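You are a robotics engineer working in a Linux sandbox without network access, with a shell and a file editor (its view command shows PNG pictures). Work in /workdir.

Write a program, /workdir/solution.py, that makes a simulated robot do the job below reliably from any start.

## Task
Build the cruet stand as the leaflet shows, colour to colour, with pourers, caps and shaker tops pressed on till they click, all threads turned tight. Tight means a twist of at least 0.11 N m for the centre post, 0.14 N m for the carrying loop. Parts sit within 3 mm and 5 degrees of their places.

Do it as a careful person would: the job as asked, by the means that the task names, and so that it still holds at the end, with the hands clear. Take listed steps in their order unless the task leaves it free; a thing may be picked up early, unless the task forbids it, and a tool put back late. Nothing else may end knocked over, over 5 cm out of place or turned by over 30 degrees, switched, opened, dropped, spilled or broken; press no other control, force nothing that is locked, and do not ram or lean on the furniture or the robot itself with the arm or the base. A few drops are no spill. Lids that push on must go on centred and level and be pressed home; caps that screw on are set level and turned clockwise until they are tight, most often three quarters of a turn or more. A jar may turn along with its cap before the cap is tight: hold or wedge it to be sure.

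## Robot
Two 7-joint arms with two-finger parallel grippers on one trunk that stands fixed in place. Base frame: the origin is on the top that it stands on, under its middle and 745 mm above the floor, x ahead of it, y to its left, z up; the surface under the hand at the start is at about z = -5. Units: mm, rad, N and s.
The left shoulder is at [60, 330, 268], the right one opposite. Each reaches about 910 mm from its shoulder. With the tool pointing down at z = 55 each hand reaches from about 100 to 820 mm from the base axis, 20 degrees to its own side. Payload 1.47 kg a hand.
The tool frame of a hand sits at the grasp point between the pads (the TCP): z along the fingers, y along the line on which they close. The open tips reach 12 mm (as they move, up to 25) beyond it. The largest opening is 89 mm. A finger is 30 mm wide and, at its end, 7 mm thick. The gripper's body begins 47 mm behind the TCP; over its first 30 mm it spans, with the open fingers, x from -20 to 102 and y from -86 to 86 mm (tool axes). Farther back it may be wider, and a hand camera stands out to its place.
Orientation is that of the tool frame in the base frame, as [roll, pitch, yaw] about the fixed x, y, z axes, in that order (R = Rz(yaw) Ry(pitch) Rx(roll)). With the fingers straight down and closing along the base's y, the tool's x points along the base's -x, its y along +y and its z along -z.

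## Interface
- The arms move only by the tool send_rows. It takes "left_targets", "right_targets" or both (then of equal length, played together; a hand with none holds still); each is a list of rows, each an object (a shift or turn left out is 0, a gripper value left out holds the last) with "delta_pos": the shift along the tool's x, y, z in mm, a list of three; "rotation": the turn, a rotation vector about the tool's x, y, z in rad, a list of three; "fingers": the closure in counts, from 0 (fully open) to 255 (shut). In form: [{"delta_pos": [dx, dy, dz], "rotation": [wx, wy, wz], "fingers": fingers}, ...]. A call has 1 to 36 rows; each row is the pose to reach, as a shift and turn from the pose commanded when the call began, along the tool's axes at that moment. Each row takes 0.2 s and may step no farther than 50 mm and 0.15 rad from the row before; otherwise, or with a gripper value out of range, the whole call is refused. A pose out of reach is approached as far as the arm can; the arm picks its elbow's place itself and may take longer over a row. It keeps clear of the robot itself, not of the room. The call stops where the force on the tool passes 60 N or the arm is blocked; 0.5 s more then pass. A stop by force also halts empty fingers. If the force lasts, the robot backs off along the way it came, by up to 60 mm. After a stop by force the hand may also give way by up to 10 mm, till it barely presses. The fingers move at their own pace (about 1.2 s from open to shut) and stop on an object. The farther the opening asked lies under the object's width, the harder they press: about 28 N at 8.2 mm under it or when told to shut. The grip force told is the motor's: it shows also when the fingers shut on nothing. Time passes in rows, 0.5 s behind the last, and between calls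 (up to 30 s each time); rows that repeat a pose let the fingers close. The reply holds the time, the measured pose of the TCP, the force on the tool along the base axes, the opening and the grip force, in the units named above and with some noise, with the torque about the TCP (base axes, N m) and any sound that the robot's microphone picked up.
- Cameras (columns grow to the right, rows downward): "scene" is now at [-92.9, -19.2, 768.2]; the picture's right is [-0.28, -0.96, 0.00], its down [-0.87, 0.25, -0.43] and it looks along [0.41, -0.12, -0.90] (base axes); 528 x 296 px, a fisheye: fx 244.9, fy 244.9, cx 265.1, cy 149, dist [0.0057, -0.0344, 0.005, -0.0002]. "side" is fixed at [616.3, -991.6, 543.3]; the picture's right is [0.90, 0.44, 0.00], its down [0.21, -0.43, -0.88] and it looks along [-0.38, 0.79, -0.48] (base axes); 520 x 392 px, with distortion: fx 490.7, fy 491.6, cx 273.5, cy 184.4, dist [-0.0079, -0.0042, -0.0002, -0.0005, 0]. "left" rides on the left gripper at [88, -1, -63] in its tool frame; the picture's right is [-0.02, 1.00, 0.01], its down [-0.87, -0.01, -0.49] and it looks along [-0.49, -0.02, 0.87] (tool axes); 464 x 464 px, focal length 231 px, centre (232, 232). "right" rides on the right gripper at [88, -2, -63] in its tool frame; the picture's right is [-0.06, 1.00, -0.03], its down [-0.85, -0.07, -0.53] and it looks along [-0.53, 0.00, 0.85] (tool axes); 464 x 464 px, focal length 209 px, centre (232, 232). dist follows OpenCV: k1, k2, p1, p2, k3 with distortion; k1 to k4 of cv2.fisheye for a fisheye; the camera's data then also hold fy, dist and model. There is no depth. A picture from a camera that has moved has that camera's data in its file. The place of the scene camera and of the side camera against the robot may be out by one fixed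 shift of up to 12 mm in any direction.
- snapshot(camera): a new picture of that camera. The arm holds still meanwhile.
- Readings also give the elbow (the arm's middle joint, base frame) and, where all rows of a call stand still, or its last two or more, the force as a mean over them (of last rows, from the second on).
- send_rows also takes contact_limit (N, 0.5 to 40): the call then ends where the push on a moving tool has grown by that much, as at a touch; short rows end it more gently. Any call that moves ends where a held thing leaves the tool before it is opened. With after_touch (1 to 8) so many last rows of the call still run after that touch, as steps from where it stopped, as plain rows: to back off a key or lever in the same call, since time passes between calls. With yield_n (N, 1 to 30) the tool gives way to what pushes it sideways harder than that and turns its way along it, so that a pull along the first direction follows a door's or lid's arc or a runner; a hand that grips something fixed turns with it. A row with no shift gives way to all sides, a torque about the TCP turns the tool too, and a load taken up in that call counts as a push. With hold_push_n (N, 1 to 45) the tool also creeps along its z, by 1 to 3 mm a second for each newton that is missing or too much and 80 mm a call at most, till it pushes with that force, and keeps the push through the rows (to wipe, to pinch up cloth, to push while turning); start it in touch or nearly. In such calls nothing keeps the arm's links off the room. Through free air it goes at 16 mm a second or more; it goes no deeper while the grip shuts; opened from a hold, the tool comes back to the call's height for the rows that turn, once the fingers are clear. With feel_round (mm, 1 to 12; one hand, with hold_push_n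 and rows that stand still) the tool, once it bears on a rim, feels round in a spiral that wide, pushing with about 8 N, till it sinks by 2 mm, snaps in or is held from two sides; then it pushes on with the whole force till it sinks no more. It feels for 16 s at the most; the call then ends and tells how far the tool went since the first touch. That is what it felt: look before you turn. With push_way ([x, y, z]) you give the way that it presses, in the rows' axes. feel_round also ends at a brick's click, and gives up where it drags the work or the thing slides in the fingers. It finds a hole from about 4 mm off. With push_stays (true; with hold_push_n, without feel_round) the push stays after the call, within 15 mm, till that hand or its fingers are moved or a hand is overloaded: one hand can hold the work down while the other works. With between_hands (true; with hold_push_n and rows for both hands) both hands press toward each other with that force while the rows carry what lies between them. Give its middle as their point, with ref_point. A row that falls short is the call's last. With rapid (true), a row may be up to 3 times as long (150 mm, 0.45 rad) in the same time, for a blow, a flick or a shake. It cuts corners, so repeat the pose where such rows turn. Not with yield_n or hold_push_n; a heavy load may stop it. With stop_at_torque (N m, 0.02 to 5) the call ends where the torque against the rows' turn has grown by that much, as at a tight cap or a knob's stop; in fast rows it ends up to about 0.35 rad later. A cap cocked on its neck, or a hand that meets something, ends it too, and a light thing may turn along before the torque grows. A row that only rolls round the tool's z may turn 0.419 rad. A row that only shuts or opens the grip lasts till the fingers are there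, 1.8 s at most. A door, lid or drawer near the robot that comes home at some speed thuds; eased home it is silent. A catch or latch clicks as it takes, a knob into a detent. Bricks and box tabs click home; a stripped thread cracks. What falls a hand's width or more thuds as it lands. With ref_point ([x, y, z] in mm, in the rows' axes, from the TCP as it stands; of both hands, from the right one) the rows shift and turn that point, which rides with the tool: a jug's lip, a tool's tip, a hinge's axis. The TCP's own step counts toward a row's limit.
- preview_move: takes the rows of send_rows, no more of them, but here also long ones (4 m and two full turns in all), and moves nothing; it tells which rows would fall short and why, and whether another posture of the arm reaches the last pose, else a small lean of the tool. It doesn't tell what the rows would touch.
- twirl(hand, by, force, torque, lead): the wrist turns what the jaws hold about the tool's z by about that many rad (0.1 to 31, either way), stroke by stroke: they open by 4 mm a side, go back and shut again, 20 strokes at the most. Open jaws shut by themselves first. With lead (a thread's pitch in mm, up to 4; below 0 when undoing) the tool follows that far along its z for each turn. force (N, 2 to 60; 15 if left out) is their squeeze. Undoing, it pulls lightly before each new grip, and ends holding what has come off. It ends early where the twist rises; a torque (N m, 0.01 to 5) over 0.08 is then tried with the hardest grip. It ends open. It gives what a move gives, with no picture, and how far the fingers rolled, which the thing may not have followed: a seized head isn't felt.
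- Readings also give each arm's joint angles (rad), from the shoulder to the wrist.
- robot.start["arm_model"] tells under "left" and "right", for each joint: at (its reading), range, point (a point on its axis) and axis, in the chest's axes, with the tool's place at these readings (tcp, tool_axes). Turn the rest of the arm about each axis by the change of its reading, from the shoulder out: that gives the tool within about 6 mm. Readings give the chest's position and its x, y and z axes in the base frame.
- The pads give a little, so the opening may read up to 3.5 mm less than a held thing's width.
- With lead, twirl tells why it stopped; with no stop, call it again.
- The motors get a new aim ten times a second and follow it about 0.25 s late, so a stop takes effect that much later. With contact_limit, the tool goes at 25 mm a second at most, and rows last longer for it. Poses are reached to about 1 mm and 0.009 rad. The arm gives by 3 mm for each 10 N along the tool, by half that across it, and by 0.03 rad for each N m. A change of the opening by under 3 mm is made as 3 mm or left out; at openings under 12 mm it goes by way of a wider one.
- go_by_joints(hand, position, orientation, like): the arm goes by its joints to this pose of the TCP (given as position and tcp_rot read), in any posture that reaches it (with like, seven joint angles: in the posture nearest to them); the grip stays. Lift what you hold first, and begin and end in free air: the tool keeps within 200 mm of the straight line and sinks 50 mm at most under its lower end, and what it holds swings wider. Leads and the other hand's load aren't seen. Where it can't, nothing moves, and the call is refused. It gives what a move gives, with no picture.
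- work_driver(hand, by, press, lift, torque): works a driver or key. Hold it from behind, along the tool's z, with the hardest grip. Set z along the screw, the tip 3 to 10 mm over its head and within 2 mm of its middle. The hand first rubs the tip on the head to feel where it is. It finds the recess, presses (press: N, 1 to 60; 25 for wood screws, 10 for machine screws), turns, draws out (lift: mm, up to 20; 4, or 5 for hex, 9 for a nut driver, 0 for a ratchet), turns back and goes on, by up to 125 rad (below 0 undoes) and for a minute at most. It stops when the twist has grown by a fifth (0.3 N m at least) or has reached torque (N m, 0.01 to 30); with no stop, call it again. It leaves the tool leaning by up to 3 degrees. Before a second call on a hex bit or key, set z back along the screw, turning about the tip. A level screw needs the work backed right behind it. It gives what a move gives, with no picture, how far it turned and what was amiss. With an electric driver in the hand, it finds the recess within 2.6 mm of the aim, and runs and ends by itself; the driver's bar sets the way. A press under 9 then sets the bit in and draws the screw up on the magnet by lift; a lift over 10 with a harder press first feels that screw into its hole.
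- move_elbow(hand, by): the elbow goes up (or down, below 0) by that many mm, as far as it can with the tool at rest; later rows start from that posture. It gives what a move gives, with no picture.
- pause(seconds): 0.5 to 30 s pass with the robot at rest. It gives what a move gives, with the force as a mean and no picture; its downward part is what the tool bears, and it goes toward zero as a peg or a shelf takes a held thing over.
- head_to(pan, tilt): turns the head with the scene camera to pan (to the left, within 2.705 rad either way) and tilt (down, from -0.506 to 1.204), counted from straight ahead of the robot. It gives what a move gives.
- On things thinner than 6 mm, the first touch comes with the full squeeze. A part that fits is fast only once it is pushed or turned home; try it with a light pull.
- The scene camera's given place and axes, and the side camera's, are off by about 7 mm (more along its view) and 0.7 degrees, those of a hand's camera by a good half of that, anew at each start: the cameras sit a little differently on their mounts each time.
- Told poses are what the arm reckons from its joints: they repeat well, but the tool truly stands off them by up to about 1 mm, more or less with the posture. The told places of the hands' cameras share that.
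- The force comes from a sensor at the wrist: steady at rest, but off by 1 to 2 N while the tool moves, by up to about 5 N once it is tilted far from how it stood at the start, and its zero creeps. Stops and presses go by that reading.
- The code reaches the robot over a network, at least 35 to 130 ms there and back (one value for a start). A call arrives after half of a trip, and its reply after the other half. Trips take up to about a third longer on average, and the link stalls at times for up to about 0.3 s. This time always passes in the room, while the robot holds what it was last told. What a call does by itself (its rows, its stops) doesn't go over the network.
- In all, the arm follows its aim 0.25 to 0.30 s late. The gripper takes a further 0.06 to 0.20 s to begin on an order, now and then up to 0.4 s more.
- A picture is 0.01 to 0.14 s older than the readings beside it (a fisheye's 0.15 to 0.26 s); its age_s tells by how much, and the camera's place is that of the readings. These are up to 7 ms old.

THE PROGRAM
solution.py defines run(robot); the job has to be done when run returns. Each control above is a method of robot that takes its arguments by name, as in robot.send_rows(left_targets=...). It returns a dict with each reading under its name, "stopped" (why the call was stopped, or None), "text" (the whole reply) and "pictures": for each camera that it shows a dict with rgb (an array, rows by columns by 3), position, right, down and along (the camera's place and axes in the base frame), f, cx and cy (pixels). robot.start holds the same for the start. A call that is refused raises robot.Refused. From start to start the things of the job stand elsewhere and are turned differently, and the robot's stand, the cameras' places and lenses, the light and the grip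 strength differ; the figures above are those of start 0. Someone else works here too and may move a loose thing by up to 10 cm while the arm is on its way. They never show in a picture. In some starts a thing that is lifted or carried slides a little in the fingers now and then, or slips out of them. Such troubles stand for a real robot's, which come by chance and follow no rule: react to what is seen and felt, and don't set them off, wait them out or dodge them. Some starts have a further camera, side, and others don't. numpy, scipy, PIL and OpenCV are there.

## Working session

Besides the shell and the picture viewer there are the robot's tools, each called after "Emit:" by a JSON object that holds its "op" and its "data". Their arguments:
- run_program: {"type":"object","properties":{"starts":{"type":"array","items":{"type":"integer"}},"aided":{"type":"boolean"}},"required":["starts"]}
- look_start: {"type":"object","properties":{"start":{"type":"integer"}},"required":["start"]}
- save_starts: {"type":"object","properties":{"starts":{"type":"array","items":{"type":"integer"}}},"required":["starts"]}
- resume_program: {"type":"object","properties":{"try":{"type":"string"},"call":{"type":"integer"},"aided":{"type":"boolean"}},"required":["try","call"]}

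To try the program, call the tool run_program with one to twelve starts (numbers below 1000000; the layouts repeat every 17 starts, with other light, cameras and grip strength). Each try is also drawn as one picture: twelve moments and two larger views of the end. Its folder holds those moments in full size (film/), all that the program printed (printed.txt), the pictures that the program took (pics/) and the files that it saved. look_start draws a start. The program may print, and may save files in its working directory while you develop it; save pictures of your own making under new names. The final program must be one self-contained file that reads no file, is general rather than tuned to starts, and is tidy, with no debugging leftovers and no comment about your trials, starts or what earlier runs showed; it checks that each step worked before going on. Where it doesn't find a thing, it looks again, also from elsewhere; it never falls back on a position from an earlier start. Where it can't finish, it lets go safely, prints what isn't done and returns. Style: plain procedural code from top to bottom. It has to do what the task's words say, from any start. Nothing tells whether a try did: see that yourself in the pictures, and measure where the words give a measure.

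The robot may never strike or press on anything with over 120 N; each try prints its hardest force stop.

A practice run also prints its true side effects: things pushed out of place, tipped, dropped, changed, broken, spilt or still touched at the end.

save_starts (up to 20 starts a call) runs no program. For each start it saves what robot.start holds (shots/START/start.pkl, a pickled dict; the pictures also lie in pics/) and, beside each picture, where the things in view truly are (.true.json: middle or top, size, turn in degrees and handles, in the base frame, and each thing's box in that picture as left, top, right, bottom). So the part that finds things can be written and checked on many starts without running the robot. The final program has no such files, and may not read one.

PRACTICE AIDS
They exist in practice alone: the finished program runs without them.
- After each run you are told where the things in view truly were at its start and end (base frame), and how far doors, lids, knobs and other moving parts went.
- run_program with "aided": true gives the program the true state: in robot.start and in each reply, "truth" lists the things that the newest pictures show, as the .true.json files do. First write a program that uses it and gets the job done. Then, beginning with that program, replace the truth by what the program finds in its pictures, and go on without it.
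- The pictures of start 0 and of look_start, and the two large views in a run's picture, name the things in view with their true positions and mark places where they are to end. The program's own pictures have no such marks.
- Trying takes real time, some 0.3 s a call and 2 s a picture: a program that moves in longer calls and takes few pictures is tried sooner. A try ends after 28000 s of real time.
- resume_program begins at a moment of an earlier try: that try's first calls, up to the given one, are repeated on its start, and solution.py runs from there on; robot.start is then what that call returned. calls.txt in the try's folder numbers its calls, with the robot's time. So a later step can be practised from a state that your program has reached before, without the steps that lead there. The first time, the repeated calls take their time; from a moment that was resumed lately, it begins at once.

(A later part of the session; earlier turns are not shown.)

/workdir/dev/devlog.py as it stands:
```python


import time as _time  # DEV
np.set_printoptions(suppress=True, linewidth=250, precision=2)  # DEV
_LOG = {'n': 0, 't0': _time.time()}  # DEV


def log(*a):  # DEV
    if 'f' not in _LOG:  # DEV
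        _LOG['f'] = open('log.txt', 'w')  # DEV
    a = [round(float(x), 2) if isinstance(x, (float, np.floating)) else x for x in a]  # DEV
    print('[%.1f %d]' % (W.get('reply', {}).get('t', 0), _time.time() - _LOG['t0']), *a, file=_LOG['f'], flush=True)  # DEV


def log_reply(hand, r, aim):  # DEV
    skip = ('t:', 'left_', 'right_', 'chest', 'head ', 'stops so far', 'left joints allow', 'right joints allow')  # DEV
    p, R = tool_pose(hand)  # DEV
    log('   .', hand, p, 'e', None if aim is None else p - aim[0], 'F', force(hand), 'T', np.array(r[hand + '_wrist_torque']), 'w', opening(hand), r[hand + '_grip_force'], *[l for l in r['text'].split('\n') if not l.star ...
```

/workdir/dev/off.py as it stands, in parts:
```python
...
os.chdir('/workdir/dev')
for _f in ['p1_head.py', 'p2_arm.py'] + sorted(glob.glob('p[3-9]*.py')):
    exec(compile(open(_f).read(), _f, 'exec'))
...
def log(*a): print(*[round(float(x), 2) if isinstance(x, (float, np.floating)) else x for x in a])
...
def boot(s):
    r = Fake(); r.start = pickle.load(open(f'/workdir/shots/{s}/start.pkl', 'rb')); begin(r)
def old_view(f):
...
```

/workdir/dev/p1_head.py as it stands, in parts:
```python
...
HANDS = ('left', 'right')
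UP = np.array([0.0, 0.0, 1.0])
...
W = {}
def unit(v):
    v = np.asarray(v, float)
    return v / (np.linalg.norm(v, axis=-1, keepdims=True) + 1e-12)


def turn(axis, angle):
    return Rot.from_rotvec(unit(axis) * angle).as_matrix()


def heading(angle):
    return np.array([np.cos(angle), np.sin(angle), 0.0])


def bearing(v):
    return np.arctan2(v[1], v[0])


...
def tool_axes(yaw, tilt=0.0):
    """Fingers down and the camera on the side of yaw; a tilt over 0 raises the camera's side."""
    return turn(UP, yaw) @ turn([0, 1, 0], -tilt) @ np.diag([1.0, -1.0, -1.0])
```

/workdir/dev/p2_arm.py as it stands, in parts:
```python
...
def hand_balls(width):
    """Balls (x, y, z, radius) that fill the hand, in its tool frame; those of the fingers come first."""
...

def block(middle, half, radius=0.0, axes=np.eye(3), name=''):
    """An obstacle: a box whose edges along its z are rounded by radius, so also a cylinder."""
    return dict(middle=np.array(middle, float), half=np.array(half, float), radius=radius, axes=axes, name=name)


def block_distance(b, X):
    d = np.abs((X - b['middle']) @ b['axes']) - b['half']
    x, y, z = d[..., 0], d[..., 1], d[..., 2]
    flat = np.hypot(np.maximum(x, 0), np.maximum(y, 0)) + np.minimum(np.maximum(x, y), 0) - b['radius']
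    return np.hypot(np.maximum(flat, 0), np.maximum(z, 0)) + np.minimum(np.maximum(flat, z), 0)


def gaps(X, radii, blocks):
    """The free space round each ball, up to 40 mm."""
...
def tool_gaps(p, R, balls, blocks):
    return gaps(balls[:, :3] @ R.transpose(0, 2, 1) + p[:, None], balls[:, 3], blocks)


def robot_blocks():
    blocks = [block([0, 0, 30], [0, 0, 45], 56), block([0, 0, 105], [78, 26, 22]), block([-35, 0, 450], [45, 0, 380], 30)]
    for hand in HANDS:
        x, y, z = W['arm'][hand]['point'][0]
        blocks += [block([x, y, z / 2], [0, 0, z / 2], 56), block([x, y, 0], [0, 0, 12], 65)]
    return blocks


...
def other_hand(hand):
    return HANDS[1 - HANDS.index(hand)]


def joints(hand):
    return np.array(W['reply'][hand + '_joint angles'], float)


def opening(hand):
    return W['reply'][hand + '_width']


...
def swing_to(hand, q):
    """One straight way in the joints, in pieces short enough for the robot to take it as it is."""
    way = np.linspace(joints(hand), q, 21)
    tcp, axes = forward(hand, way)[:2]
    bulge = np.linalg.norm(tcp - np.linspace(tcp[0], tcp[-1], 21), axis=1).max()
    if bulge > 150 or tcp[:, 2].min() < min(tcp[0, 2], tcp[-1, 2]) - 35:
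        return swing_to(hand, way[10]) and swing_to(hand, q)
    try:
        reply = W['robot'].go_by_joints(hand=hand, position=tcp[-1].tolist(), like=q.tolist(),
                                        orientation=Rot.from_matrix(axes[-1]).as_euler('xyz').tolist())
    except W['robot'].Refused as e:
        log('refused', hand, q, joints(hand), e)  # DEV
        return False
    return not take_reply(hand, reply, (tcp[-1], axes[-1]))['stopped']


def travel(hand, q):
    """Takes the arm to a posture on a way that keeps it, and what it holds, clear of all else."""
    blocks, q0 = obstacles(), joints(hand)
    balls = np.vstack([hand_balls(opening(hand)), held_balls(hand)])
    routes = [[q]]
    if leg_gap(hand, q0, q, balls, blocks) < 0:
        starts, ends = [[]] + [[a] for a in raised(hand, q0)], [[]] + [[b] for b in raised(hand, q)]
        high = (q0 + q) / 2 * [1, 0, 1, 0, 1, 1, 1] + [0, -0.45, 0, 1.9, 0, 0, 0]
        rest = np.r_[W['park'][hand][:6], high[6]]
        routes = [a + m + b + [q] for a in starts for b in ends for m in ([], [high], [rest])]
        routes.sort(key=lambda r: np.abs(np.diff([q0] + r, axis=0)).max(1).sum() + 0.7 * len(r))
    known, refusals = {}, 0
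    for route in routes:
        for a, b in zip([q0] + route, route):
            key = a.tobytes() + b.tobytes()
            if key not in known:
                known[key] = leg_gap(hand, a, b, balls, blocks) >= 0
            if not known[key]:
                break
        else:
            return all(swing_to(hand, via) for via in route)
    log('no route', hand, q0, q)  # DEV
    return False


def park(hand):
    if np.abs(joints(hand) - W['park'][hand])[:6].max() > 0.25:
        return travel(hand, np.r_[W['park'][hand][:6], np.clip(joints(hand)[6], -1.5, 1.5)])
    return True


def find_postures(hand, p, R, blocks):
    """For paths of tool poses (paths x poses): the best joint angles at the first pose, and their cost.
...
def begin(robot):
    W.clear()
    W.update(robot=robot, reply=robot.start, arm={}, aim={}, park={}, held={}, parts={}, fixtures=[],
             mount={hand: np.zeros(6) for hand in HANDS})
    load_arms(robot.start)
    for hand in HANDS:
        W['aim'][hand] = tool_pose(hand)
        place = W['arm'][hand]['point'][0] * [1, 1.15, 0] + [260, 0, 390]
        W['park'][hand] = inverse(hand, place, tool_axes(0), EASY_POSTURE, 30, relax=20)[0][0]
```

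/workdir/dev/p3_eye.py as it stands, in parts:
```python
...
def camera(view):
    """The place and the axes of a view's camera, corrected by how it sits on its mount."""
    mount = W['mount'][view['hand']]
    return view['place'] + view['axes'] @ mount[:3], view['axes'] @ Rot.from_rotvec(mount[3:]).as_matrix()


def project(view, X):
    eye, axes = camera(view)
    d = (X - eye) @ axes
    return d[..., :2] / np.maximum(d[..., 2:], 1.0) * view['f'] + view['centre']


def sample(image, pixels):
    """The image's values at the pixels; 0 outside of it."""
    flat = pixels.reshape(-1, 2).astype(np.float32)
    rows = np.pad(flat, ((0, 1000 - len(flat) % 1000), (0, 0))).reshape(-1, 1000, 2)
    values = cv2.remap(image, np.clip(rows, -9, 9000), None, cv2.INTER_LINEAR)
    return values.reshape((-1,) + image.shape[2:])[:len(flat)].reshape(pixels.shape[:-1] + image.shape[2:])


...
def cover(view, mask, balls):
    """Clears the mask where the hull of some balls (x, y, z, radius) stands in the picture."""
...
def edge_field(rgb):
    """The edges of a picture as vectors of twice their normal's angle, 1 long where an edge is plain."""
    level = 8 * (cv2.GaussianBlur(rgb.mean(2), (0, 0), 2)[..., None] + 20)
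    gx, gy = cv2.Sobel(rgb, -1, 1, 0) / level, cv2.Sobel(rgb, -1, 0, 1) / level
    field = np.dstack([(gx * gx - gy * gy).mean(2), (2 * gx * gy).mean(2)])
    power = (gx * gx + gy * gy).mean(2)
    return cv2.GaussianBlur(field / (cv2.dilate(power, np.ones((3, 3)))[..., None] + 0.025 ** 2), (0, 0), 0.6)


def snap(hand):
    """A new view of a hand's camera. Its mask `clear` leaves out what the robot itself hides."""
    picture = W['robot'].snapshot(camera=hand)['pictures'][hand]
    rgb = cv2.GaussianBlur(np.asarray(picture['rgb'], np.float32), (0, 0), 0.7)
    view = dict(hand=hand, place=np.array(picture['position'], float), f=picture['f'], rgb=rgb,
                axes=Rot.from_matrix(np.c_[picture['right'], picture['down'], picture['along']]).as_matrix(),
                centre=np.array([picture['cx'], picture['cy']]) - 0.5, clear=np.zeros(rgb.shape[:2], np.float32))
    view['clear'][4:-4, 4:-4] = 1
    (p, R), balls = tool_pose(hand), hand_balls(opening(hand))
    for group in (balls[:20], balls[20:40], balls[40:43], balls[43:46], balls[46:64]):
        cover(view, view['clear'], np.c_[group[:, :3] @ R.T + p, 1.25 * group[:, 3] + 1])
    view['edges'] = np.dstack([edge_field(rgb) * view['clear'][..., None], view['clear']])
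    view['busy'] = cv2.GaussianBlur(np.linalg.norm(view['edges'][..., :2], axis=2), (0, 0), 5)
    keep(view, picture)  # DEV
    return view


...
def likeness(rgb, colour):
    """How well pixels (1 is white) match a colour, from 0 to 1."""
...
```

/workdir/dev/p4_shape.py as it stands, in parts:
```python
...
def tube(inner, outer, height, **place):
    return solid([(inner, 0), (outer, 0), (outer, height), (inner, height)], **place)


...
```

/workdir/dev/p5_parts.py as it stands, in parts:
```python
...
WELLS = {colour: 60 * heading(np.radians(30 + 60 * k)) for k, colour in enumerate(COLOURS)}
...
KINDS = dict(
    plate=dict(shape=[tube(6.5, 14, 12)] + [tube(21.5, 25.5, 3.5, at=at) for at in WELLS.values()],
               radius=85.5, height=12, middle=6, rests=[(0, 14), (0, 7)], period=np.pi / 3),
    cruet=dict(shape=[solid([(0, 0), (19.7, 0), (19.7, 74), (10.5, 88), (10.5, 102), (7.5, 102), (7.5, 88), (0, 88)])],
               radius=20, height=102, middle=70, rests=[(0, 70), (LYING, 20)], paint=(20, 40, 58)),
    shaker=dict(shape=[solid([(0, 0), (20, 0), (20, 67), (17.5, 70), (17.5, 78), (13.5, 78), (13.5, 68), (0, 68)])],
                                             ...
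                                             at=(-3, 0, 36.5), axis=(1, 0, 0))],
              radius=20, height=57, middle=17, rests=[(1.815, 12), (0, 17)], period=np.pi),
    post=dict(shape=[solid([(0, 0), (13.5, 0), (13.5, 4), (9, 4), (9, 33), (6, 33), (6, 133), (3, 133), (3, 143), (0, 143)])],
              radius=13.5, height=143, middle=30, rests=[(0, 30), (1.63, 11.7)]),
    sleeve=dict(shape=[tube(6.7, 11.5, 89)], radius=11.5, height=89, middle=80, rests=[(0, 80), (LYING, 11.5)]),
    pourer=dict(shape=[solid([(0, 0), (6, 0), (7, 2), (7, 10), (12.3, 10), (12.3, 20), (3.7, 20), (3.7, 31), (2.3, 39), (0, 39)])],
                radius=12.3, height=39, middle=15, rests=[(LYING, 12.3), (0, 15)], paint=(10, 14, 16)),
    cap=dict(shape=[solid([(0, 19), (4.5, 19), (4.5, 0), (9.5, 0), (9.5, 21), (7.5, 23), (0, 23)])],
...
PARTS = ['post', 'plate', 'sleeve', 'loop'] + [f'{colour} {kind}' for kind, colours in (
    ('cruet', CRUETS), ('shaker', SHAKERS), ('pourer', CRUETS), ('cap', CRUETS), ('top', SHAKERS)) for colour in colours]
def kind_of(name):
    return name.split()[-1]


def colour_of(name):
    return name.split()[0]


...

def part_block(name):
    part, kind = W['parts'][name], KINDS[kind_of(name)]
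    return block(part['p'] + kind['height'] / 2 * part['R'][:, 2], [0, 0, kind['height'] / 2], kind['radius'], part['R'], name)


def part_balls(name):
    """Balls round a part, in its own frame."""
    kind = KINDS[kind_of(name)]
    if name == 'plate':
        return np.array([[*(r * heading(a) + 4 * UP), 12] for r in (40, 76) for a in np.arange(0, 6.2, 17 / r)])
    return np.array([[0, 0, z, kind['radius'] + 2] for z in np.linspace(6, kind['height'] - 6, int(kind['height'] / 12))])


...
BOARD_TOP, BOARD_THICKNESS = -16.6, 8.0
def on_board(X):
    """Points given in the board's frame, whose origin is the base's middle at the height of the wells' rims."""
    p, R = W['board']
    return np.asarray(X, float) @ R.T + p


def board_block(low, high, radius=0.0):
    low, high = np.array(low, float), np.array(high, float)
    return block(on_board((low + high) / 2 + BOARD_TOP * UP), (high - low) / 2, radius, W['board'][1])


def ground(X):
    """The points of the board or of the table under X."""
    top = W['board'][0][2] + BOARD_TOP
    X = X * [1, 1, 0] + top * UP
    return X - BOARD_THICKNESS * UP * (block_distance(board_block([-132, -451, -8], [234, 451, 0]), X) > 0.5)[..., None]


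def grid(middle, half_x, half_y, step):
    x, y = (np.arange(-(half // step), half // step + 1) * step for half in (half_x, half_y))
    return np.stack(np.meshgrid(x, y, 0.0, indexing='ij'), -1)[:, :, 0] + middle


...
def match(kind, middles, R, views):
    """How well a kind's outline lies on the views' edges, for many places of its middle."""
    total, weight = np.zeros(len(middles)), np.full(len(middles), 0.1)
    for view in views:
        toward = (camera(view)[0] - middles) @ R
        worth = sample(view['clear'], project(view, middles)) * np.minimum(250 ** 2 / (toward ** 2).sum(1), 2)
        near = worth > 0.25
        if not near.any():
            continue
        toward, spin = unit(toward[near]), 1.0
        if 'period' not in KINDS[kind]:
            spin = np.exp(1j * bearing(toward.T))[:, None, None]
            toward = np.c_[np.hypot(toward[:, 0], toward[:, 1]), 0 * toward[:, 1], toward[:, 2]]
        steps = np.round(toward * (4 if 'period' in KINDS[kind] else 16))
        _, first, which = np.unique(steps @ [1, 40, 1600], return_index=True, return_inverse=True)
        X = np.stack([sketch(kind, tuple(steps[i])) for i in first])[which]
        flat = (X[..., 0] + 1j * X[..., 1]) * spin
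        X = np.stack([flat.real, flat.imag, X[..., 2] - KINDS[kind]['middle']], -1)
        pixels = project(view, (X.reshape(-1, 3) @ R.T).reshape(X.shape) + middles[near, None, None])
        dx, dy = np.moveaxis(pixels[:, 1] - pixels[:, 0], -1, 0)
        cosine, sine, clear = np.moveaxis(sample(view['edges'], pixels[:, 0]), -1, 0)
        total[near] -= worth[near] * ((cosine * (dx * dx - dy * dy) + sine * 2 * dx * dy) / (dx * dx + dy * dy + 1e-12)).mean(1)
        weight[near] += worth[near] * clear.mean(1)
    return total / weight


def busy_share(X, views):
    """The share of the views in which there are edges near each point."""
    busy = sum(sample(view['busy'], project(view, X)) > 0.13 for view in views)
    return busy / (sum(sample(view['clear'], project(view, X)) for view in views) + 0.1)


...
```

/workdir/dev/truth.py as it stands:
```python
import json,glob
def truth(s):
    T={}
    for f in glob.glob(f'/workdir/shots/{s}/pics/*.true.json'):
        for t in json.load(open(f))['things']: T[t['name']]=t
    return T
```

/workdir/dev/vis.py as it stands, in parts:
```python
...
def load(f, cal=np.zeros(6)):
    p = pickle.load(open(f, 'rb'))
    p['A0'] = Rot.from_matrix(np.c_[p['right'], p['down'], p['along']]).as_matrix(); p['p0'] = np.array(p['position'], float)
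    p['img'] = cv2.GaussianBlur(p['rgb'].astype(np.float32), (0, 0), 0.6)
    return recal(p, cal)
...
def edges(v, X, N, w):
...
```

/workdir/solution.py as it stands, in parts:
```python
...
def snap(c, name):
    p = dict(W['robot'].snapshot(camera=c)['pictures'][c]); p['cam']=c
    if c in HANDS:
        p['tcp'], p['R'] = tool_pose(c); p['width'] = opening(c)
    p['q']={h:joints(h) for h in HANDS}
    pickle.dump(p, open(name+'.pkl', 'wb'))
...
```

View /tmp/m.png

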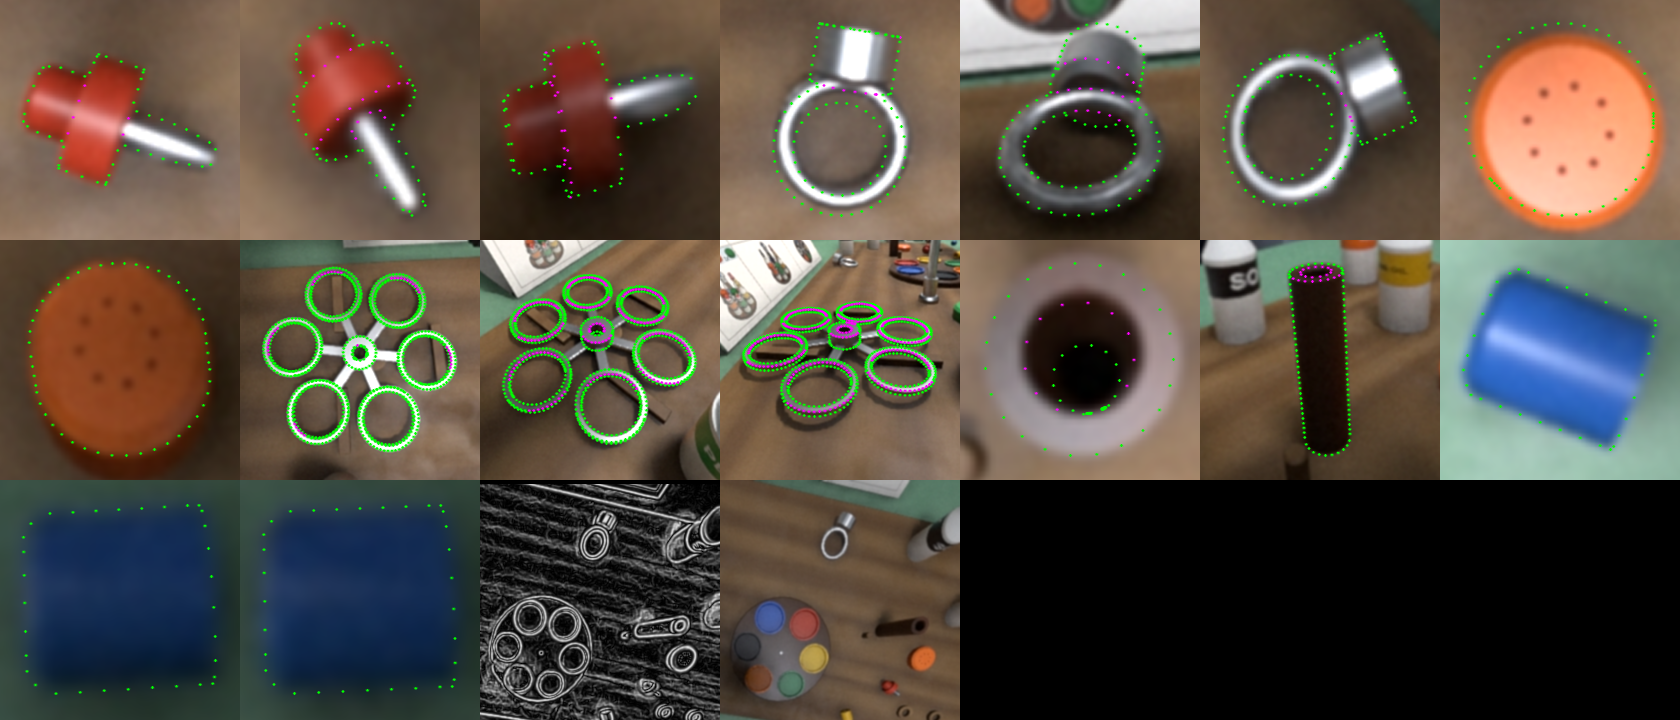

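```bash
cd /workdir/dev; python - <<'EOF'
s=open('p3_eye.py').read()
s=s.replace("""    return cv2.GaussianBlur(field / (cv2.dilate(power, np.ones((3, 3)))[..., None] + 0.025 ** 2), (0, 0), 0.6)""",
"""    return cv2.GaussianBlur(field / (power[..., None] + 0.04 ** 2), (0, 0), 0.7)""")
s=s.replace("""    view['edges'] = np.dstack([edge_field(rgb) * view['clear'][..., None], view['clear']])
    view['busy'] = cv2.GaussianBlur(np.linalg.norm(view['edges'][..., :2], axis=2), (0, 0), 5)
""","""    view['edges'] = edges = edge_field(rgb)
    view['corners'] = cv2.GaussianBlur(np.linalg.norm(edges, axis=2), (0, 0), 6) - np.linalg.norm(cv2.GaussianBlur(edges, (0, 0), 6), axis=2)
    view['albedo'] = rgb / (2 * cv2.medianBlur(rgb.mean(2).astype(np.uint8), 101)[..., None].astype(np.float32) + 1)
""")
open('p3_eye.py','w').write(s)
s=open('p5_parts.py').read()
a=s.index('def busy_share')
s=s[:a]
s=s.replace("""        cosine, sine, clear = np.moveaxis(sample(view['edges'], pixels[:, 0]), -1, 0)
        total[near] -= worth[near] * ((cosine * (dx * dx - dy * dy) + sine * 2 * dx * dy) / (dx * dx + dy * dy + 1e-12)).mean(1)
""","""        (cosine, sine), clear = np.moveaxis(sample(view['edges'], pixels[:, 0]), -1, 0), sample(view['clear'], pixels[:, 0])
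        total[near] -= worth[near] * (clear * (cosine * (dx * dx - dy * dy) + sine * 2 * dx * dy) / (dx * dx + dy * dy + 1e-12)).mean(1)
""")
s+='''def promise(name, X, views):
    """How much the views suggest a part's middle at each point, by colour or by a wealth of edges."""
    total, weight = 0, 0.3
    for view in views:
        pixels = project(view, X)
        worth = sample(view['clear'], pixels) * np.minimum(400 ** 2 / ((X - camera(view)[0]) ** 2).sum(1), 3)
        if kind_of(name) in ('cap', 'pourer', 'top'):
            cue = cv2.GaussianBlur(likeness(view['albedo'], colour_of(name)), (0, 0), 2.5) * np.sqrt(view['corners'] + 0.01)
        elif kind_of(name) in ('cruet', 'shaker'):
            cue = cv2.GaussianBlur(np.minimum(view['albedo'].min(2), 0.8), (0, 0), 4)
        else:
            cue = view['corners']
        total, weight = total + worth * np.sqrt(sample(cue, pixels).clip(0)), weight + worth
    return total / weight


def tint(kind, p, R, views):
    """The colour of a part in a pose, with 1 for white."""
    radius, low, high = KINDS[kind]['paint']
    total, weight = np.full(3, 1e-4), 1e-4
    for view in views:
        toward = camera(view)[0] - p - high * R[:, 2]
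        side = unit(toward) - (unit(toward) @ R[:, 2]) * R[:, 2]
        ring = p + radius * np.array([turn(R[:, 2], a) @ unit(side) for a in np.linspace(-0.9, 0.9, 7)])
        pixels = project(view, ring + np.linspace(low, high, 7)[:, None, None] * R[:, 2])
        worth, colours = 1e5 * sample(view['clear'], pixels).min() / (toward @ toward), sample(view['albedo'], pixels)
        if kind in ('cruet', 'shaker'):
            # A label is judged against the white body under it, and by its darker parts, which bear no print.
            below = project(view, ring + 24 * R[:, 2])
            colours = (colours / (sample(view['albedo'], below) + 0.01)).reshape(-1, 3)
            colours = colours[np.argsort(colours.min(1))[:25]]
            worth *= (side @ side) ** 2 * sample(view['clear'], below).min()
        total, weight = total + worth * np.median(colours.reshape(-1, 3), 0), weight + worth
    return total / weight


def merit(name, p, R, views):
    """How well the views show a part in a pose, by its outline and its colour."""
    kind = kind_of(name)
    score = match(kind, p[None] + KINDS[kind]['middle'] * R[:, 2], R, views)[0]
    if 'paint' in KINDS[kind]:
        score *= 0.4 + 0.6 * min(1, 2 * likeness(tint(kind, p, R, views), colour_of(name)))
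    return score


def search(name, places, views, count=3):
    """The poses in which a part matches best, resting over any of the places: (merit, p, R), best first."""
    kind, info, found = kind_of(name), KINDS[kind_of(name)], []
    for tilt, height in info['rests']:
        middles = ground(places) + height * UP
        if len(middles) > 400:
            middles = middles[np.argsort(-promise(name, middles, views))[:250 if kind in ('cap', 'pourer', 'top') else 1500]]
        period = 2 * np.pi if np.sin(tilt) > 0.3 else info.get('period', 0.01)
        step = 8 / max(info['radius'], info['middle'], info['height'] - info['middle'], 24)
        for yaw in np.linspace(0, period, int(period / step) + 1, endpoint=False):
            R = turn(UP, yaw) @ turn([0, 1, 0], tilt)
            scores = match(kind, middles, R, views)
            found += [(scores[i], middles[i], R) for i in np.argsort(-scores)[:200]]
    best = []
    for score, middle, R in sorted(found, key=lambda f: -f[0]):
        if len(best) < count and all(np.linalg.norm(middle - m) > 18 for m, _ in best):
            best.append((middle, R))
    poses = [(middle - info['middle'] * R[:, 2], R) for middle, R in best]
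    return sorted(((merit(name, p, R, views), p, R) for p, R in poses), key=lambda f: -f[0])


def block_balls(b):
    """Points whose hull is a block."""
    ring = np.array([heading(a) for a in np.arange(0.2, 6.28, 0.39)])
    X = np.vstack([np.sign(ring) * b['half'] + b['radius'] * ring + z * UP for z in (-b['half'][2], b['half'][2])])
    return np.c_[X @ b['axes'].T + b['middle'], np.full(len(X), 2.0)]


def without(views, blocks):
    """Copies of the views in which the blocks are masked out."""
    views = [dict(view, clear=view['clear'].copy()) for view in views]
    for view in views:
        for b in blocks:
            cover(view, view['clear'], block_balls(b))
    return views
'''
open('p5_parts.py','w').write(s)
EOF
cat >> off.py <<'EOF'
TN={'post':'centre post','plate':'ring plate','sleeve':'wooden sleeve','loop':'carrying loop','black cruet':'soy cruet','blue cruet':'vinegar cruet','red cruet':'chilli cruet','yellow cruet':'sesame cruet','green shaker':'pepper shaker','orange shaker':'spice shaker'}
def terr(T,name,p,R):
    t=T.get(TN.get(name,name.replace(' cap',' spout cap')))
    return np.nan if t is None else np.linalg.norm((p+KINDS[kind_of(name)]['height']/2*R[:,2]-t['centre'])[:2])
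EOF
cat > h8.py <<'EOF'
from off import *
B=pickle.load(open('bases.pkl','rb'))
for k in ('post','sleeve','shaker','cruet','loop'): KINDS[k]['rests']=KINDS[k]['rests'][:1]
ims=[]
for s in [int(a) for a in sys.argv[1:]]:
    boot(s); views=[old_view(f) for f in sorted(glob.glob(f'../runs/008_start{s}/s[lr]*.pkl'))]; T=truth(s)
    p,R,W['mount']=B[s]; W['board']=(p,R@turn(UP,-np.radians(30)))
    places=on_board(grid([40,0,0],330,590,3.5)).reshape(-1,3)
    y0={0:78,1:-55}.get(s,0)
    bl=robot_blocks()+[board_block([245,y0-215,-8],[440,y0+215,0]),board_block([0,0,0],[0,0,17],92),board_block([-130,-640,-8],[90,-490,20])]
    for b in bl: places=places[block_distance(b,ground(places)+3*UP)>5]
    vs=without(views,bl); out=[]; t=time.time()
    for kind in ('plate','shaker','cruet','top','cap','pourer','sleeve','loop','post'):
        for name in PARTS:
            if kind_of(name)==kind:
                f=search(name,places,vs,6 if kind in('cruet','shaker') else 3); sc,p,R=f[0]; e=terr(T,name,p,R)
                out.append('%s %d/%d%s'%(name[:3]+name[-2:],100*sc,100*f[1][0],' BAD%d'%e if e>9 else ''))
                W['parts'][name]=dict(p=p,R=R); b=part_block(name); vs=without(vs,[b]); places=places[block_distance(b,ground(places)+10*UP)>6]
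    print(s,'%.0fs'%(time.time()-t),'|'.join(out),flush=True)
EOF
(python h8.py 0 1 20 5 7 8 & python h8.py 10 11 12 13 14 15; wait)
```

```text
0 16s plate 64/16|greer 39/23|oraer 59/21|blaet 53/20|bluet 45/20|redet 48/20|yelet 51/12|greop 64/25|oraop 68/16|blaap 62/15|bluap 49/29|redap 40/39|yelap 48/30|blaer 28/13|bluer 31/4|reder 27/20|yeler 29/16|sleve 70/28|looop 48/38|posst 40/22
10 16s plate 64/18|greer 52/20|oraer 52/31|blaet 47/20|bluet 51/18|redet 46/11|yelet 18/11 BAD9|greop 67/1|oraop 70/20|blaap 57/25|bluap 57/27|redap 45/19|yelap 62/26|blaer 29/16|bluer 23/6|reder 33/12|yeler 27/15|sleve 46/26|looop 44/33|posst 44/17
11 14s plate 69/17|greer 42/25|oraer 64/18|blaet 50/20|bluet 52/32|redet 20/18|yelet 46/13|greop 68/10|oraop 66/15|blaap 44/30|bluap 50/20|redap 51/34|yelap 51/29|blaer 28/22|bluer 19/6|reder 26/19|yeler 29/15|sleve 56/25|looop 48/35|posst 45/21
1 14s plate 58/19|greer 46/22|oraer 55/18|blaet 36/21|bluet 49/21|redet 40/21|yelet 53/11|greop 62/12|oraop 71/19|blaap 59/13|bluap 51/36|redap 53/20|yelap 45/35|blaer 27/21|bluer 38/5|reder 13/9 BAD532|yeler 34/12|sleve 33/23 BAD349|looop 42/32|posst 50/16
20 12s plate 60/17|greer 33/23|oraer 58/33|blaet 61/26|bluet 49/26|redet 66/23|yelet 59/11|greop 56/7|oraop 71/19|blaap 46/35|bluap 43/29|redap 25/25 BAD861|yelap 49/39|blaer 34/15|bluer 25/4|reder 15/9 BAD336|yeler 22/12|sleve 37/22 BAD149|looop 39/26|posst 49/16
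12 13s plate 63/17|greer 25/22 BAD154|oraer 29/22 BAD725|blaet 19/17 BAD962|bluet 19/17|redet 17/14 BAD583|yelet 14/7 BAD189|greop 57/12|oraop 67/23|blaap 58/41|bluap 53/24|redap 55/17|yelap 52/29|blaer 24/17 BAD468|bluer 19/9|reder 26/11|yeler 31/14|sleve 45/26|looop 32/26|posst 44/22
13 9s plate 59/21|greer 52/23|oraer 48/31|blaet 63/24|bluet 55/24|redet 46/25|yelet 62/9|greop 64/5|oraop 72/28|blaap 50/28|bluap 50/27|redap 48/23|yelap 56/30|blaer 29/14|bluer 10/5|reder 31/19|yeler 29/19|sleve 52/26|looop 42/33|posst 42/14
5 10s plate 61/16|greer 24/20 BAD798|oraer 22/20 BAD184|blaet 20/20 BAD251|bluet 50/18|redet 18/16 BAD231|yelet 16/2 BAD834|greop 68/11|oraop 66/17|blaap 58/35|bluap 48/20|redap 45/16|yelap 53/31|blaer 35/24|bluer 21/5|reder 31/14|yeler 40/14|sleve 51/23|looop 53/39|posst 47/19
14 13s plate 63/20|greer 24/19|oraer 49/25|blaet 20/18|bluet 42/18|redet 41/18|yelet 45/10|greop 61/17|oraop 69/13|blaap 54/25|bluap 62/36|redap 53/25|yelap 60/30|blaer 42/13|bluer 35/4|reder 34/15|yeler 33/17|sleve 68/22|looop 46/34|posst 44/17
7 14s plate 69/18|greer 43/20|oraer 50/25|blaet 41/20|bluet 46/20|redet 52/17|yelet 44/8|greop 67/2|oraop 70/22|blaap 53/31|bluap 41/23|redap 50/26|yelap 54/34|blaer 26/15|bluer 16/5|reder 25/16|yeler 46/19|sleve 61/31|looop 48/38|posst 44/14
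8 11s plate 55/17|greer 44/20|oraer 51/24|blaet 49/22|bluet 56/17|redet 44/14|yelet 37/4|greop 63/2|oraop 72/23|blaap 35/15 BAD233|bluap 58/39|redap 50/27|yelap 56/38|blaer 29/28 BAD205|bluer 33/5|reder 27/18|yeler 47/12|sleve 68/30|looop 45/35|posst 45/21
15 12s plate 63/22|greer 36/19|oraer 49/19|blaet 23/19|bluet 48/18|redet 44/18|yelet 45/5|greop 60/7|oraop 66/13|blaap 44/28|bluap 48/27|redap 33/27|yelap 54/36|blaer 21/18 BAD14|bluer 22/6|reder 29/15|yeler 24/21|sleve 70/32|looop 43/36|posst 49/15
```

```bash
cd /workdir/dev; ls ../runs/008_start0/pics | head -30 | tr '\n' ' '; df -h /workdir | tail -1; python - <<'EOF'
import pickle,numpy as np
for s in list(range(0,3))+list(range(4,17))+[20,21,22]:
    st=pickle.load(open(f'../shots/{s}/start.pkl','rb'))
    print(s,np.round(st['left_position']),np.round(st['left_tcp_rot'],1),np.round(st['left_elbow']),round(st['left_joint angles'][6],1),np.round(st['right_position']),np.round(st['right_tcp_rot'],1),round(st['right_joint angles'][6],1))
print(st['arm_model']['left']['range'])
EOF
```

```text
000_left.json 000_left.png 000_right.json 000_right.png 000_scene.json 000_scene.png 000_side.json 000_side.png 005_left.json 005_left.png 007_left.json 007_left.png 009_left.json 009_left.png 014_right.json 014_right.png 017_right.json 017_right.png 019_right.json 019_right.png 021_right.json 021_right.png 024_scene.json 024_scene.png /dev/vda        252G  1.8G   80G   3% /
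0 [500. 398. 273.] [-3.1 -0.   3.1] [ 88. 299. 563.] 2.9 [ 376. -111.  343.] [3.1 0.  3.1] -2.5
1 [267. 412. 290.] [-3.1  0.   3.1] [-55. 141. 468.] 2.4 [389.  49. 284.] [ 3.1 -0.  -3.1] -2.3
2 [295. 454. 313.] [ 3.1  0.  -3.1] [-19. 171. 507.] 2.4 [462.  25. 292.] [-3.1  0.   3.1] -2.4
4 [397. 239. 342.] [-3.1  0.  -3.1] [ -5. 380. 554.] -2.8 [460. -48. 344.] [-3.1  0.   3.1] -2.5
5 [410. 490. 280.] [ 3.1  0.  -3.1] [ 48. 265. 558.] 2.6 [389.  46. 299.] [3.1 0.  3.1] -2.3
6 [459.  60. 271.] [ 3.1  0.  -3.1] [108. 298. 560.] -2.5 [ 366. -284.  338.] [3.1 0.  3.1] -2.5
7 [446. 393. 261.] [-3.1  0.   3.1] [ 52. 233. 549.] 2.7 [390. -40. 303.] [ 3.1  0.  -3.1] -2.4
8 [460.  47. 344.] [3.1 0.  3.1] [114. 294. 559.] -2.5 [ 148. -721.  277.] [-3.1  0.   3.1] 1.8
9 [486. 106. 281.] [ 3.1 -0.   3.1] [110. 304. 560.] -2.7 [ 388. -252.  300.] [ 3.1  0.  -3.1] -2.5
10 [373. 119. 333.] [-3.1  0.   3.1] [ 28. 370. 561.] -2.5 [ 398. -234.  314.] [ 3.1 -0.  -3.1] -2.5
11 [477. 422. 291.] [3.1 0.  3.1] [ 79. 267. 558.] 2.7 [544. -20. 263.] [ 3.1 -0.  -3.1] -2.4
12 [385. 257. 335.] [-3.1  0.   3.1] [-20. 391. 548.] -2.8 [381. -90. 294.] [-3.1  0.  -3.1] -2.5
13 [362. 454. 346.] [ 3.1 -0.  -3.1] [ -5. 243. 545.] 2.6 [462.   8. 269.] [-3.1  0.  -3.1] -2.4
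14 [366. 283. 334.] [-3.1  0.  -3.1] [-25. 445. 529.] -2.7 [456. -78. 248.] [-3.1  0.  -3.1] -2.6
15 [437. 151. 287.] [3.1 0.  3.1] [ 63. 354. 565.] -2.6 [ 408. -219.  316.] [-3.1  0.  -3.1] -2.5
16 [338. 198. 347.] [-3.1  0.   3.1] [-27. 412. 541.] -2.6 [458. -67. 262.] [-3.1  0.   3.1] -2.6
20 [457. 191. 303.] [-3.1  0.  -3.1] [ 83. 398. 557.] -2.6 [ 414. -206.  292.] [-3.1  0.   3.1] -2.5
21 [393. 243. 310.] [-3.1  0.   3.1] [  5. 419. 547.] -2.7 [385. -72. 349.] [-3.1  0.   3.1] -2.5
22 [382. 514. 326.] [-3.1  0.  -3.1] [ 41. 257. 556.] 2.5 [461.  42. 244.] [3.1 0.  3.1] -2.4
[[-3.05433, 3.05433], [-2.02458, 2.05949], [-3.05433, 3.05433], [-0.05236, 3.15905], [-3.05433, 3.05433], [-1.65806, 3.10669], [-3.05433, 3.05433]]
```

```bash
cd /workdir/dev; python - <<'EOF'
s=open('p2_arm.py').read()
s=s.replace("    known, refusals = {}, 0\n","    known = {}\n")
s=s.replace("""    except W['robot'].Refused as e:
        log('refused', hand, q, joints(hand), e)  # DEV""","""    except W['robot'].Refused:
        log('refused', hand, q, joints(hand), _sys.exc_info()[1])  # DEV""")
s=s.replace("place = W['arm'][hand]['point'][0] * [1, 1.15, 0] + [260, 0, 390]","place = W['arm'][hand]['point'][0] * [1, 1.03, 0] + [280, 0, 450]")
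s=s.replace("""def park(hand):
    if np.abs(joints(hand) - W['park'][hand])[:6].max() > 0.25:
        return travel(hand, np.r_[W['park'][hand][:6], np.clip(joints(hand)[6], -1.5, 1.5)])
    return True
""","""def park(hand):
    q = np.r_[W['park'][hand][:6], np.clip(joints(hand)[6], -2, 2)]
    return np.abs(joints(hand) - q)[:6].max() < 0.05 or travel(hand, q)
""")
open('p2_arm.py','w').write(s)
s=open('devlog.py').read()
s=s.replace("import time as _time  # DEV","import time as _time, sys as _sys, pickle as _pickle, copy as _copy  # DEV")
s+='''

def keep(view, picture):  # DEV
    _LOG['n'] += 1  # DEV
    view['n'] = _LOG['n']  # DEV
    state = {k: W[k] for k in W if k not in ('robot', 'reply', 'arm', 'views')}  # DEV
    state['reply'] = {k: v for k, v in W['reply'].items() if k not in ('pictures', 'text', 'arm_model')}  # DEV
    with open('views.pkl', 'ab') as f:  # DEV
        _pickle.dump(dict(hand=view['hand'], picture={k: v for k, v in picture.items() if k != 'rgb'}, state=state), f)  # DEV
    log('   snap', _LOG['n'], view['hand'])  # DEV
'''
open('devlog.py','w').write(s)
s=open('p5_parts.py').read()
a=s.index('def part_block'); b=s.index('def part_balls')
s=s[:a]+'''def part_blocks(name):
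    part, kind = W['parts'][name], KINDS[kind_of(name)]
    return [block(part['p'] + (low + high) / 2 * part['R'][:, 2], [0, 0, (high - low) / 2], radius, part['R'])
            for radius, low, high in kind.get('bulk', [(kind['radius'], 0, kind['height'])])]


'''+s[b:]
s=s.replace("rests=[(0, 14), (0, 7)], period=np.pi / 3)","rests=[(0, 14), (0, 7)], period=np.pi / 3, bulk=[(85.5, 0, 4), (14, 4, 12)])")
s=s.replace("paint=(20, 40, 58))","paint=(20, 40, 58),\n               bulk=[(20, 0, 77), (15.5, 77, 85), (10.5, 85, 102)])")
s=s.replace("rests=[(0, 30), (1.63, 11.7)])","rests=[(0, 30), (1.63, 11.7)], bulk=[(13.5, 0, 4), (9, 4, 33), (6, 33, 143)])")
s=s.replace("paint=(10, 14, 16))","paint=(10, 14, 16),\n                bulk=[(7, 0, 10), (12.3, 10, 20), (4, 20, 39)])")
s=s.replace("rests=[(1.815, 12), (0, 17)], period=np.pi)","rests=[(1.815, 12), (0, 17)], period=np.pi, bulk=[(12.5, 0, 20), (20, 20, 57)])")
open('p5_parts.py','w').write(s)
s=open('p2_arm.py').read()
s=s.replace("def block(middle, half, radius=0.0, axes=np.eye(3), name=''):","def block(middle, half, radius=0.0, axes=np.eye(3)):").replace(", axes=axes, name=name)",", axes=axes)")
open('p2_arm.py','w').write(s)
EOF
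cat > p6_survey.py <<'EOF'


# ---------------------------------------------------------------- what stands around

def ground_blocks():
    """The table and the board, with the board's nests, pegs and strips."""
    blocks = [board_block([-900, -900, -100], [900, 900, -BOARD_THICKNESS]), board_block([-132, -451, -20], [234, 451, 0]),
              board_block([62, 289, 0], [218, 301, 8]), board_block([115, 199, 0], [165, 211, 8])]
    blocks += [board_block([x, y, 0], [x, y, 9], 13) for x, y in ((-75, 255), (-75, 190), (-70, -270), (-70, -335))]
    return blocks + [board_block([x, y, 0], [x, y, 15], 5) for x, y in ((55, -145), (140, 265))]


def standing_blocks(but=()):
    """All that stands on the table or beside it, but for some parts."""
    held = [grip['name'] for grip in W['held'].values()]
    parts = [b for name in W['parts'] if name not in but and name not in held for b in part_blocks(name)]
    return robot_blocks() + W['fixtures'] + [block(W['base'][0] - 10 * UP, [0, 0, 10], 92)] + parts


def obstacles(but=()):
    if 'board' not in W:
        return robot_blocks() + [block([400, 0, 0], [600, 900, 170])]
    walls = [board_block([-1500, 750, -800], [1500, 900, 1500]), block([-500, 0, 0], [120, 2000, 1500])]
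    return ground_blocks() + standing_blocks(but) + walls + W['unseen']


def held_balls(hand):
    if hand not in W['held']:
        return np.zeros((0, 4))
    grip = W['held'][hand]
    balls = part_balls(grip['name'])
    return np.c_[balls[:, :3] @ grip['R'].T + grip['p'], balls[:, 3]]


# ---------------------------------------------------------------- looking

CAMERA_AT, CAMERA_RAY = np.array([88.0, 0, -63]), np.array([-np.sin(0.35), 0, np.cos(0.35)])


def nearer_hand(X):
    return 'left' if X[1] > 0 else 'right'


def look(hand, target, distance, wish, but=()):
    """A view of a point from about a distance, or None. wish(way to the camera, tool axes) rates the poses."""
    if not park(other_hand(hand)):
        return None
    R = np.array([tool_axes(yaw, tilt) for tilt in (-0.55, -0.35, -0.15, 0.1, 0.35, 0.7, 0.95, 1.15)
                  for yaw in np.arange(12) * np.pi / 6] * 3)
    farther = np.repeat([1, 1.25, 1.6], len(R) // 3)
    way = -R @ CAMERA_RAY
    p = target + distance * farther[:, None] * way - R @ CAMERA_AT
    blocks = obstacles()
    gap = tool_gaps(p, R, np.vstack([hand_balls(opening(hand)), held_balls(hand)]), blocks).min(1)
    sight = gaps(target + way[:, None] * np.linspace(25, distance, 14)[:, None], np.zeros(14), standing_blocks(but)).min(1)
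    cost = wish(way, R) + 5 * (farther - 1) + 0.3 * np.clip(12 - sight, 0, 16) + np.where(gap > 18, 0, np.inf)
    for some in np.array_split(np.argsort(cost)[:np.isfinite(cost).sum()], [30, 100]):
        if len(some):
            q, strain = find_postures(hand, p[some, None], R[some, None], blocks)
            total = cost[some] + strain + 0.4 * np.abs(q - joints(hand)).max(1)
            for k in np.argsort(total)[:3]:
                if np.isfinite(total[k]) and travel(hand, q[k]):
                    return snap(hand)
    return None


def look_round(hand, target, distance, count, but=(), slant=0.6, views=()):
    """Adds views of a point, each from a new direction, slant off the vertical."""
    views = list(views)
    for _ in range(count):
        had = [unit(camera(view)[0] - target) for view in views]
        view = look(hand, target, distance, lambda way, R: 8 * (np.arccos(way[:, 2]) - slant) ** 2
                    + sum(12 * np.maximum(way @ other - 0.6, 0) for other in had), but)
        views += [view] if view else []
    return views


# ---------------------------------------------------------------- the survey

RIMS = [tube(0, 25.4, 0.6, at=at - 0.6 * UP) for colour, at in WELLS.items() if colour != 'black']


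def blend(X, views, cue):
    """The mean over the views of a cue (a function of a view's pixels) at each point."""
    total, weight = 0, 0.3
    for view in views:
        pixels = project(view, X)
        clear = sample(view['clear'], pixels)
        total, weight = total + clear * cue(sample(view['rgb'], pixels) / (2 * np.median(view['rgb'][::8, ::8]))), weight + clear
    return total / weight


def find_base(views):
    """The base's rough pose, from the colours of its wells: (score, p, R)."""
    X, best = grid([380, 0, 18], 400, 600, 4), (0, None, None)
    maps = {colour: blend(X, views, lambda rgb: likeness(rgb, colour)) for colour in HUES}
    spots = {colour: cv2.GaussianBlur(m, (0, 0), 3) - cv2.GaussianBlur(m, (0, 0), 9) for colour, m in maps.items()}
    for yaw in np.arange(0, 6.28, 0.08):
        R = turn(UP, yaw)
        score = sum(np.sqrt(np.roll(spots[c], -np.round(R @ WELLS[c] / 4)[:2].astype(int), (0, 1)).clip(0)) for c in HUES)
        if score.max() > best[0]:
            best = (score.max(), X.reshape(-1, 3)[score.argmax()], R)
    return best


def calibrate():
    """Finds the base, and from many views of it how each camera sits on its hand. Gives those views."""
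    views, score = [], 0
    if not all([park(hand) for hand in HANDS + HANDS][2:]):
        return []
    for roll in (None, 1.0, -1.0):
        for hand in HANDS if score < 2.4 else ():
            if roll is None or travel(hand, np.r_[W['park'][hand][:6], roll]):
                views.append(snap(hand))
        score, p, R = find_base(views)
    log('base', score, p)  # DEV
    if score < 1.8:
        return []
    W['board'] = W['base'] = fit(RIMS, p, R, views, [20, 20, 3, 1e-4, 1e-4, 0.3], 0.1, 1, (5, 4, 3, 2))[:2]
    W['unseen'] = [board_block([-250, -700, 0], [400, 700, 150]), board_block([340, -350, 0], [600, 350, 240])]
    for hand in HANDS:
        ahead = bearing(p - W['arm'][hand]['point'][0])
        for yaw, tilt, distance in ((2.1, -0.35, 250), (0.5, -0.35, 250), (0.3, 0.95, 330), (-1.0, 0.35, 270), (-2.1, -0.35, 250)):
            wanted = tool_axes(ahead + yaw, tilt)
            view = look(hand, W['base'][0], distance, lambda way, R: 6 * (3 - (R * wanted).sum((1, 2))))
            views += [view] if view else []
    p, R, share = fit(RIMS, *W['base'], views, [20, 20, 10, 1e-4, 1e-4, 0.3], 0.1, 1, (9, 7, 5, 3, 2, 1.5, 1.5))
    log('calibrated', p, np.degrees(bearing(R[:, 0])), share, *[W['mount'][h] * [1, 1, 1, 200, 200, 200] for h in HANDS])  # DEV
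    W['board'] = W['base'] = (p, R)
    return views if share > 0.3 else []


def find_fixtures(views):
    """The leaflet, which leans back behind the board, and any other large pale thing on the table."""
    slope = turn([0, 1, 0], -np.radians(50))
    sheet = on_board(grid([70, 0, 0], 60, 480, 4) @ slope.T + [253, 0, BOARD_TOP - BOARD_THICKNESS])
    pale = blend(sheet, views, lambda rgb: rgb.min(-1) / (rgb.max(-1) + 0.01) * np.minimum(rgb.min(-1), 0.6)).mean(0)
    y = 4 * np.convolve(pale, np.ones(105), 'same').argmax() - 480
    middle = slope @ [150, 0, -35] + [253, y, BOARD_TOP - BOARD_THICKNESS]
    W['fixtures'] = [block(on_board(middle), [152, 214, 38], 0, W['board'][1] @ slope), board_block([380, y - 214, -8], [470, y + 214, 130])]
    places = grid([50, -30, BOARD_TOP + 10], 330, 650, 8)
    pale = blend(on_board(places), without(views, standing_blocks()), lambda rgb: (rgb[..., 0] > 0.62) & (rgb[..., 1] > 0.62))
    pale = (cv2.blur(np.float32(pale), (7, 7)) > 0.75) & (ground(on_board(places))[..., 2] < W['board'][0][2] + BOARD_TOP - 1)
    count, labels = cv2.connectedComponents(pale.astype(np.uint8))
    for X in (places[labels == label] for label in range(1, count)):
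        if len(X) > 25:
            W['fixtures'].append(board_block([*X.min(0)[:2], -8], [*X.max(0)[:2], 35], 18))
            log('pale', X.min(0), X.max(0))  # DEV
    log('leaflet', y)  # DEV


def free_places(places, but=()):
    places = places.reshape(-1, 3)
    for b in standing_blocks(but):
        places = places[block_distance(b, ground(places) + 10 * UP) > 4]
    return places


def find_parts(names, places, views):
    """Looks for parts over the places; what is found hides no false match for the next."""
    for kind in ('plate', 'shaker', 'cruet', 'top', 'cap', 'pourer', 'loop', 'post', 'sleeve'):
        for name in (name for name in names if kind_of(name) == kind):
            found = search(name, free_places(places), without(views, standing_blocks()), 6 if kind in ('cruet', 'shaker') else 3)
            score, p, R = found[0]
            log('found', name, score, p, R[:, 2], [round(f[0], 2) for f in found[1:]])  # DEV
            if score > 0.1:
                W['parts'][name] = dict(p=p, R=R)


def survey():
    views = calibrate()
    if not views:
        return False
    for x, y in ((150, -220), (170, -450), (-110, -470), (-150, -200), (-150, 200), (-110, 450), (150, 450), (150, 220)):
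        target = on_board([x, y, BOARD_TOP])
        for hand in (nearer_hand(target), other_hand(nearer_hand(target))):
            view = look(hand, target, 290, lambda way, R: 20 * (1 - way[:, 2]))
            if view:
                views.append(view)
                break
    W['board'] = W['base'] = fit(RIMS, *W['base'], views, [20, 20, 10, 1e-4, 1e-4, 0.3], 0.1, 1, (2, 1.5, 1.5))[:2]
    log('calibrated', W['base'][0], *[W['mount'][h] * [1, 1, 1, 200, 200, 200] for h in HANDS])  # DEV
    find_fixtures(views)
    find_parts(PARTS, on_board(grid([40, 0, 0], 340, 600, 3.5)), views[2:])
    W['unseen'] = []
    return True
EOF
cat > e6.py <<'EOF'
def run(robot):
    begin(robot)
    for k in ('post','sleeve','shaker','loop','plate','cruet'): KINDS[k]['rests']=KINDS[k]['rests'][:1]
    survey()
    snap('left')
    for hand in HANDS: park(hand)
EOF
cat > build.sh <<'EOF'
#!/bin/bash
# build.sh [last part]: concatenates the parts into ../solution.py
cd /workdir/dev
cat p1_head.py devlog.py p[2-8]_*.py > ../solution.py
printf '\n\n' >> ../solution.py
cat ${1:-p9_run.py} >> ../solution.py
python -m pyflakes ../solution.py 2>/dev/null || python -m py_compile ../solution.py
EOF
chmod +x build.sh; ./build.sh e6.py; cat >> off.py <<'EOF'
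class Run:
    def __init__(self, d):
        self.d = d = d if '/' in d else sorted(glob.glob(f'/workdir/runs/{d}' if '_' in d else f'/workdir/runs/*_start{d}'))[-1]
        self.s = int(d.split('start')[-1].split('_')[0]); self.meta = [None]
        with open(d + '/views.pkl', 'rb') as f:
            while True:
                try: self.meta.append(pickle.load(f))
                except EOFError: break
        pics = sorted(glob.glob(d + '/pics/*_left.png') + glob.glob(d + '/pics/*_right.png'), key=lambda f: int(os.path.basename(f).split('_')[0]))
        self.pics = [None] + pics[-(len(self.meta) - 1):]
        boot(self.s if os.path.exists(f'/workdir/shots/{self.s}/start.pkl') else 0)
    def state(self, n):
        import copy
        W.update(copy.deepcopy(self.meta[n]['state']))
    def view(self, n):
        m = self.meta[n]; keepr = W['reply']; W['reply'] = m['state']['reply']
        W['robot'].pic = dict(m['picture'], rgb=cv2.imread(self.pics[n])[:, :, ::-1]); v = snap(m['hand']); W['reply'] = keepr; v['n'] = n
        return v
    def views(self, ns): return [self.view(n) for n in ns]
EOF
```

```text
(no output)
```

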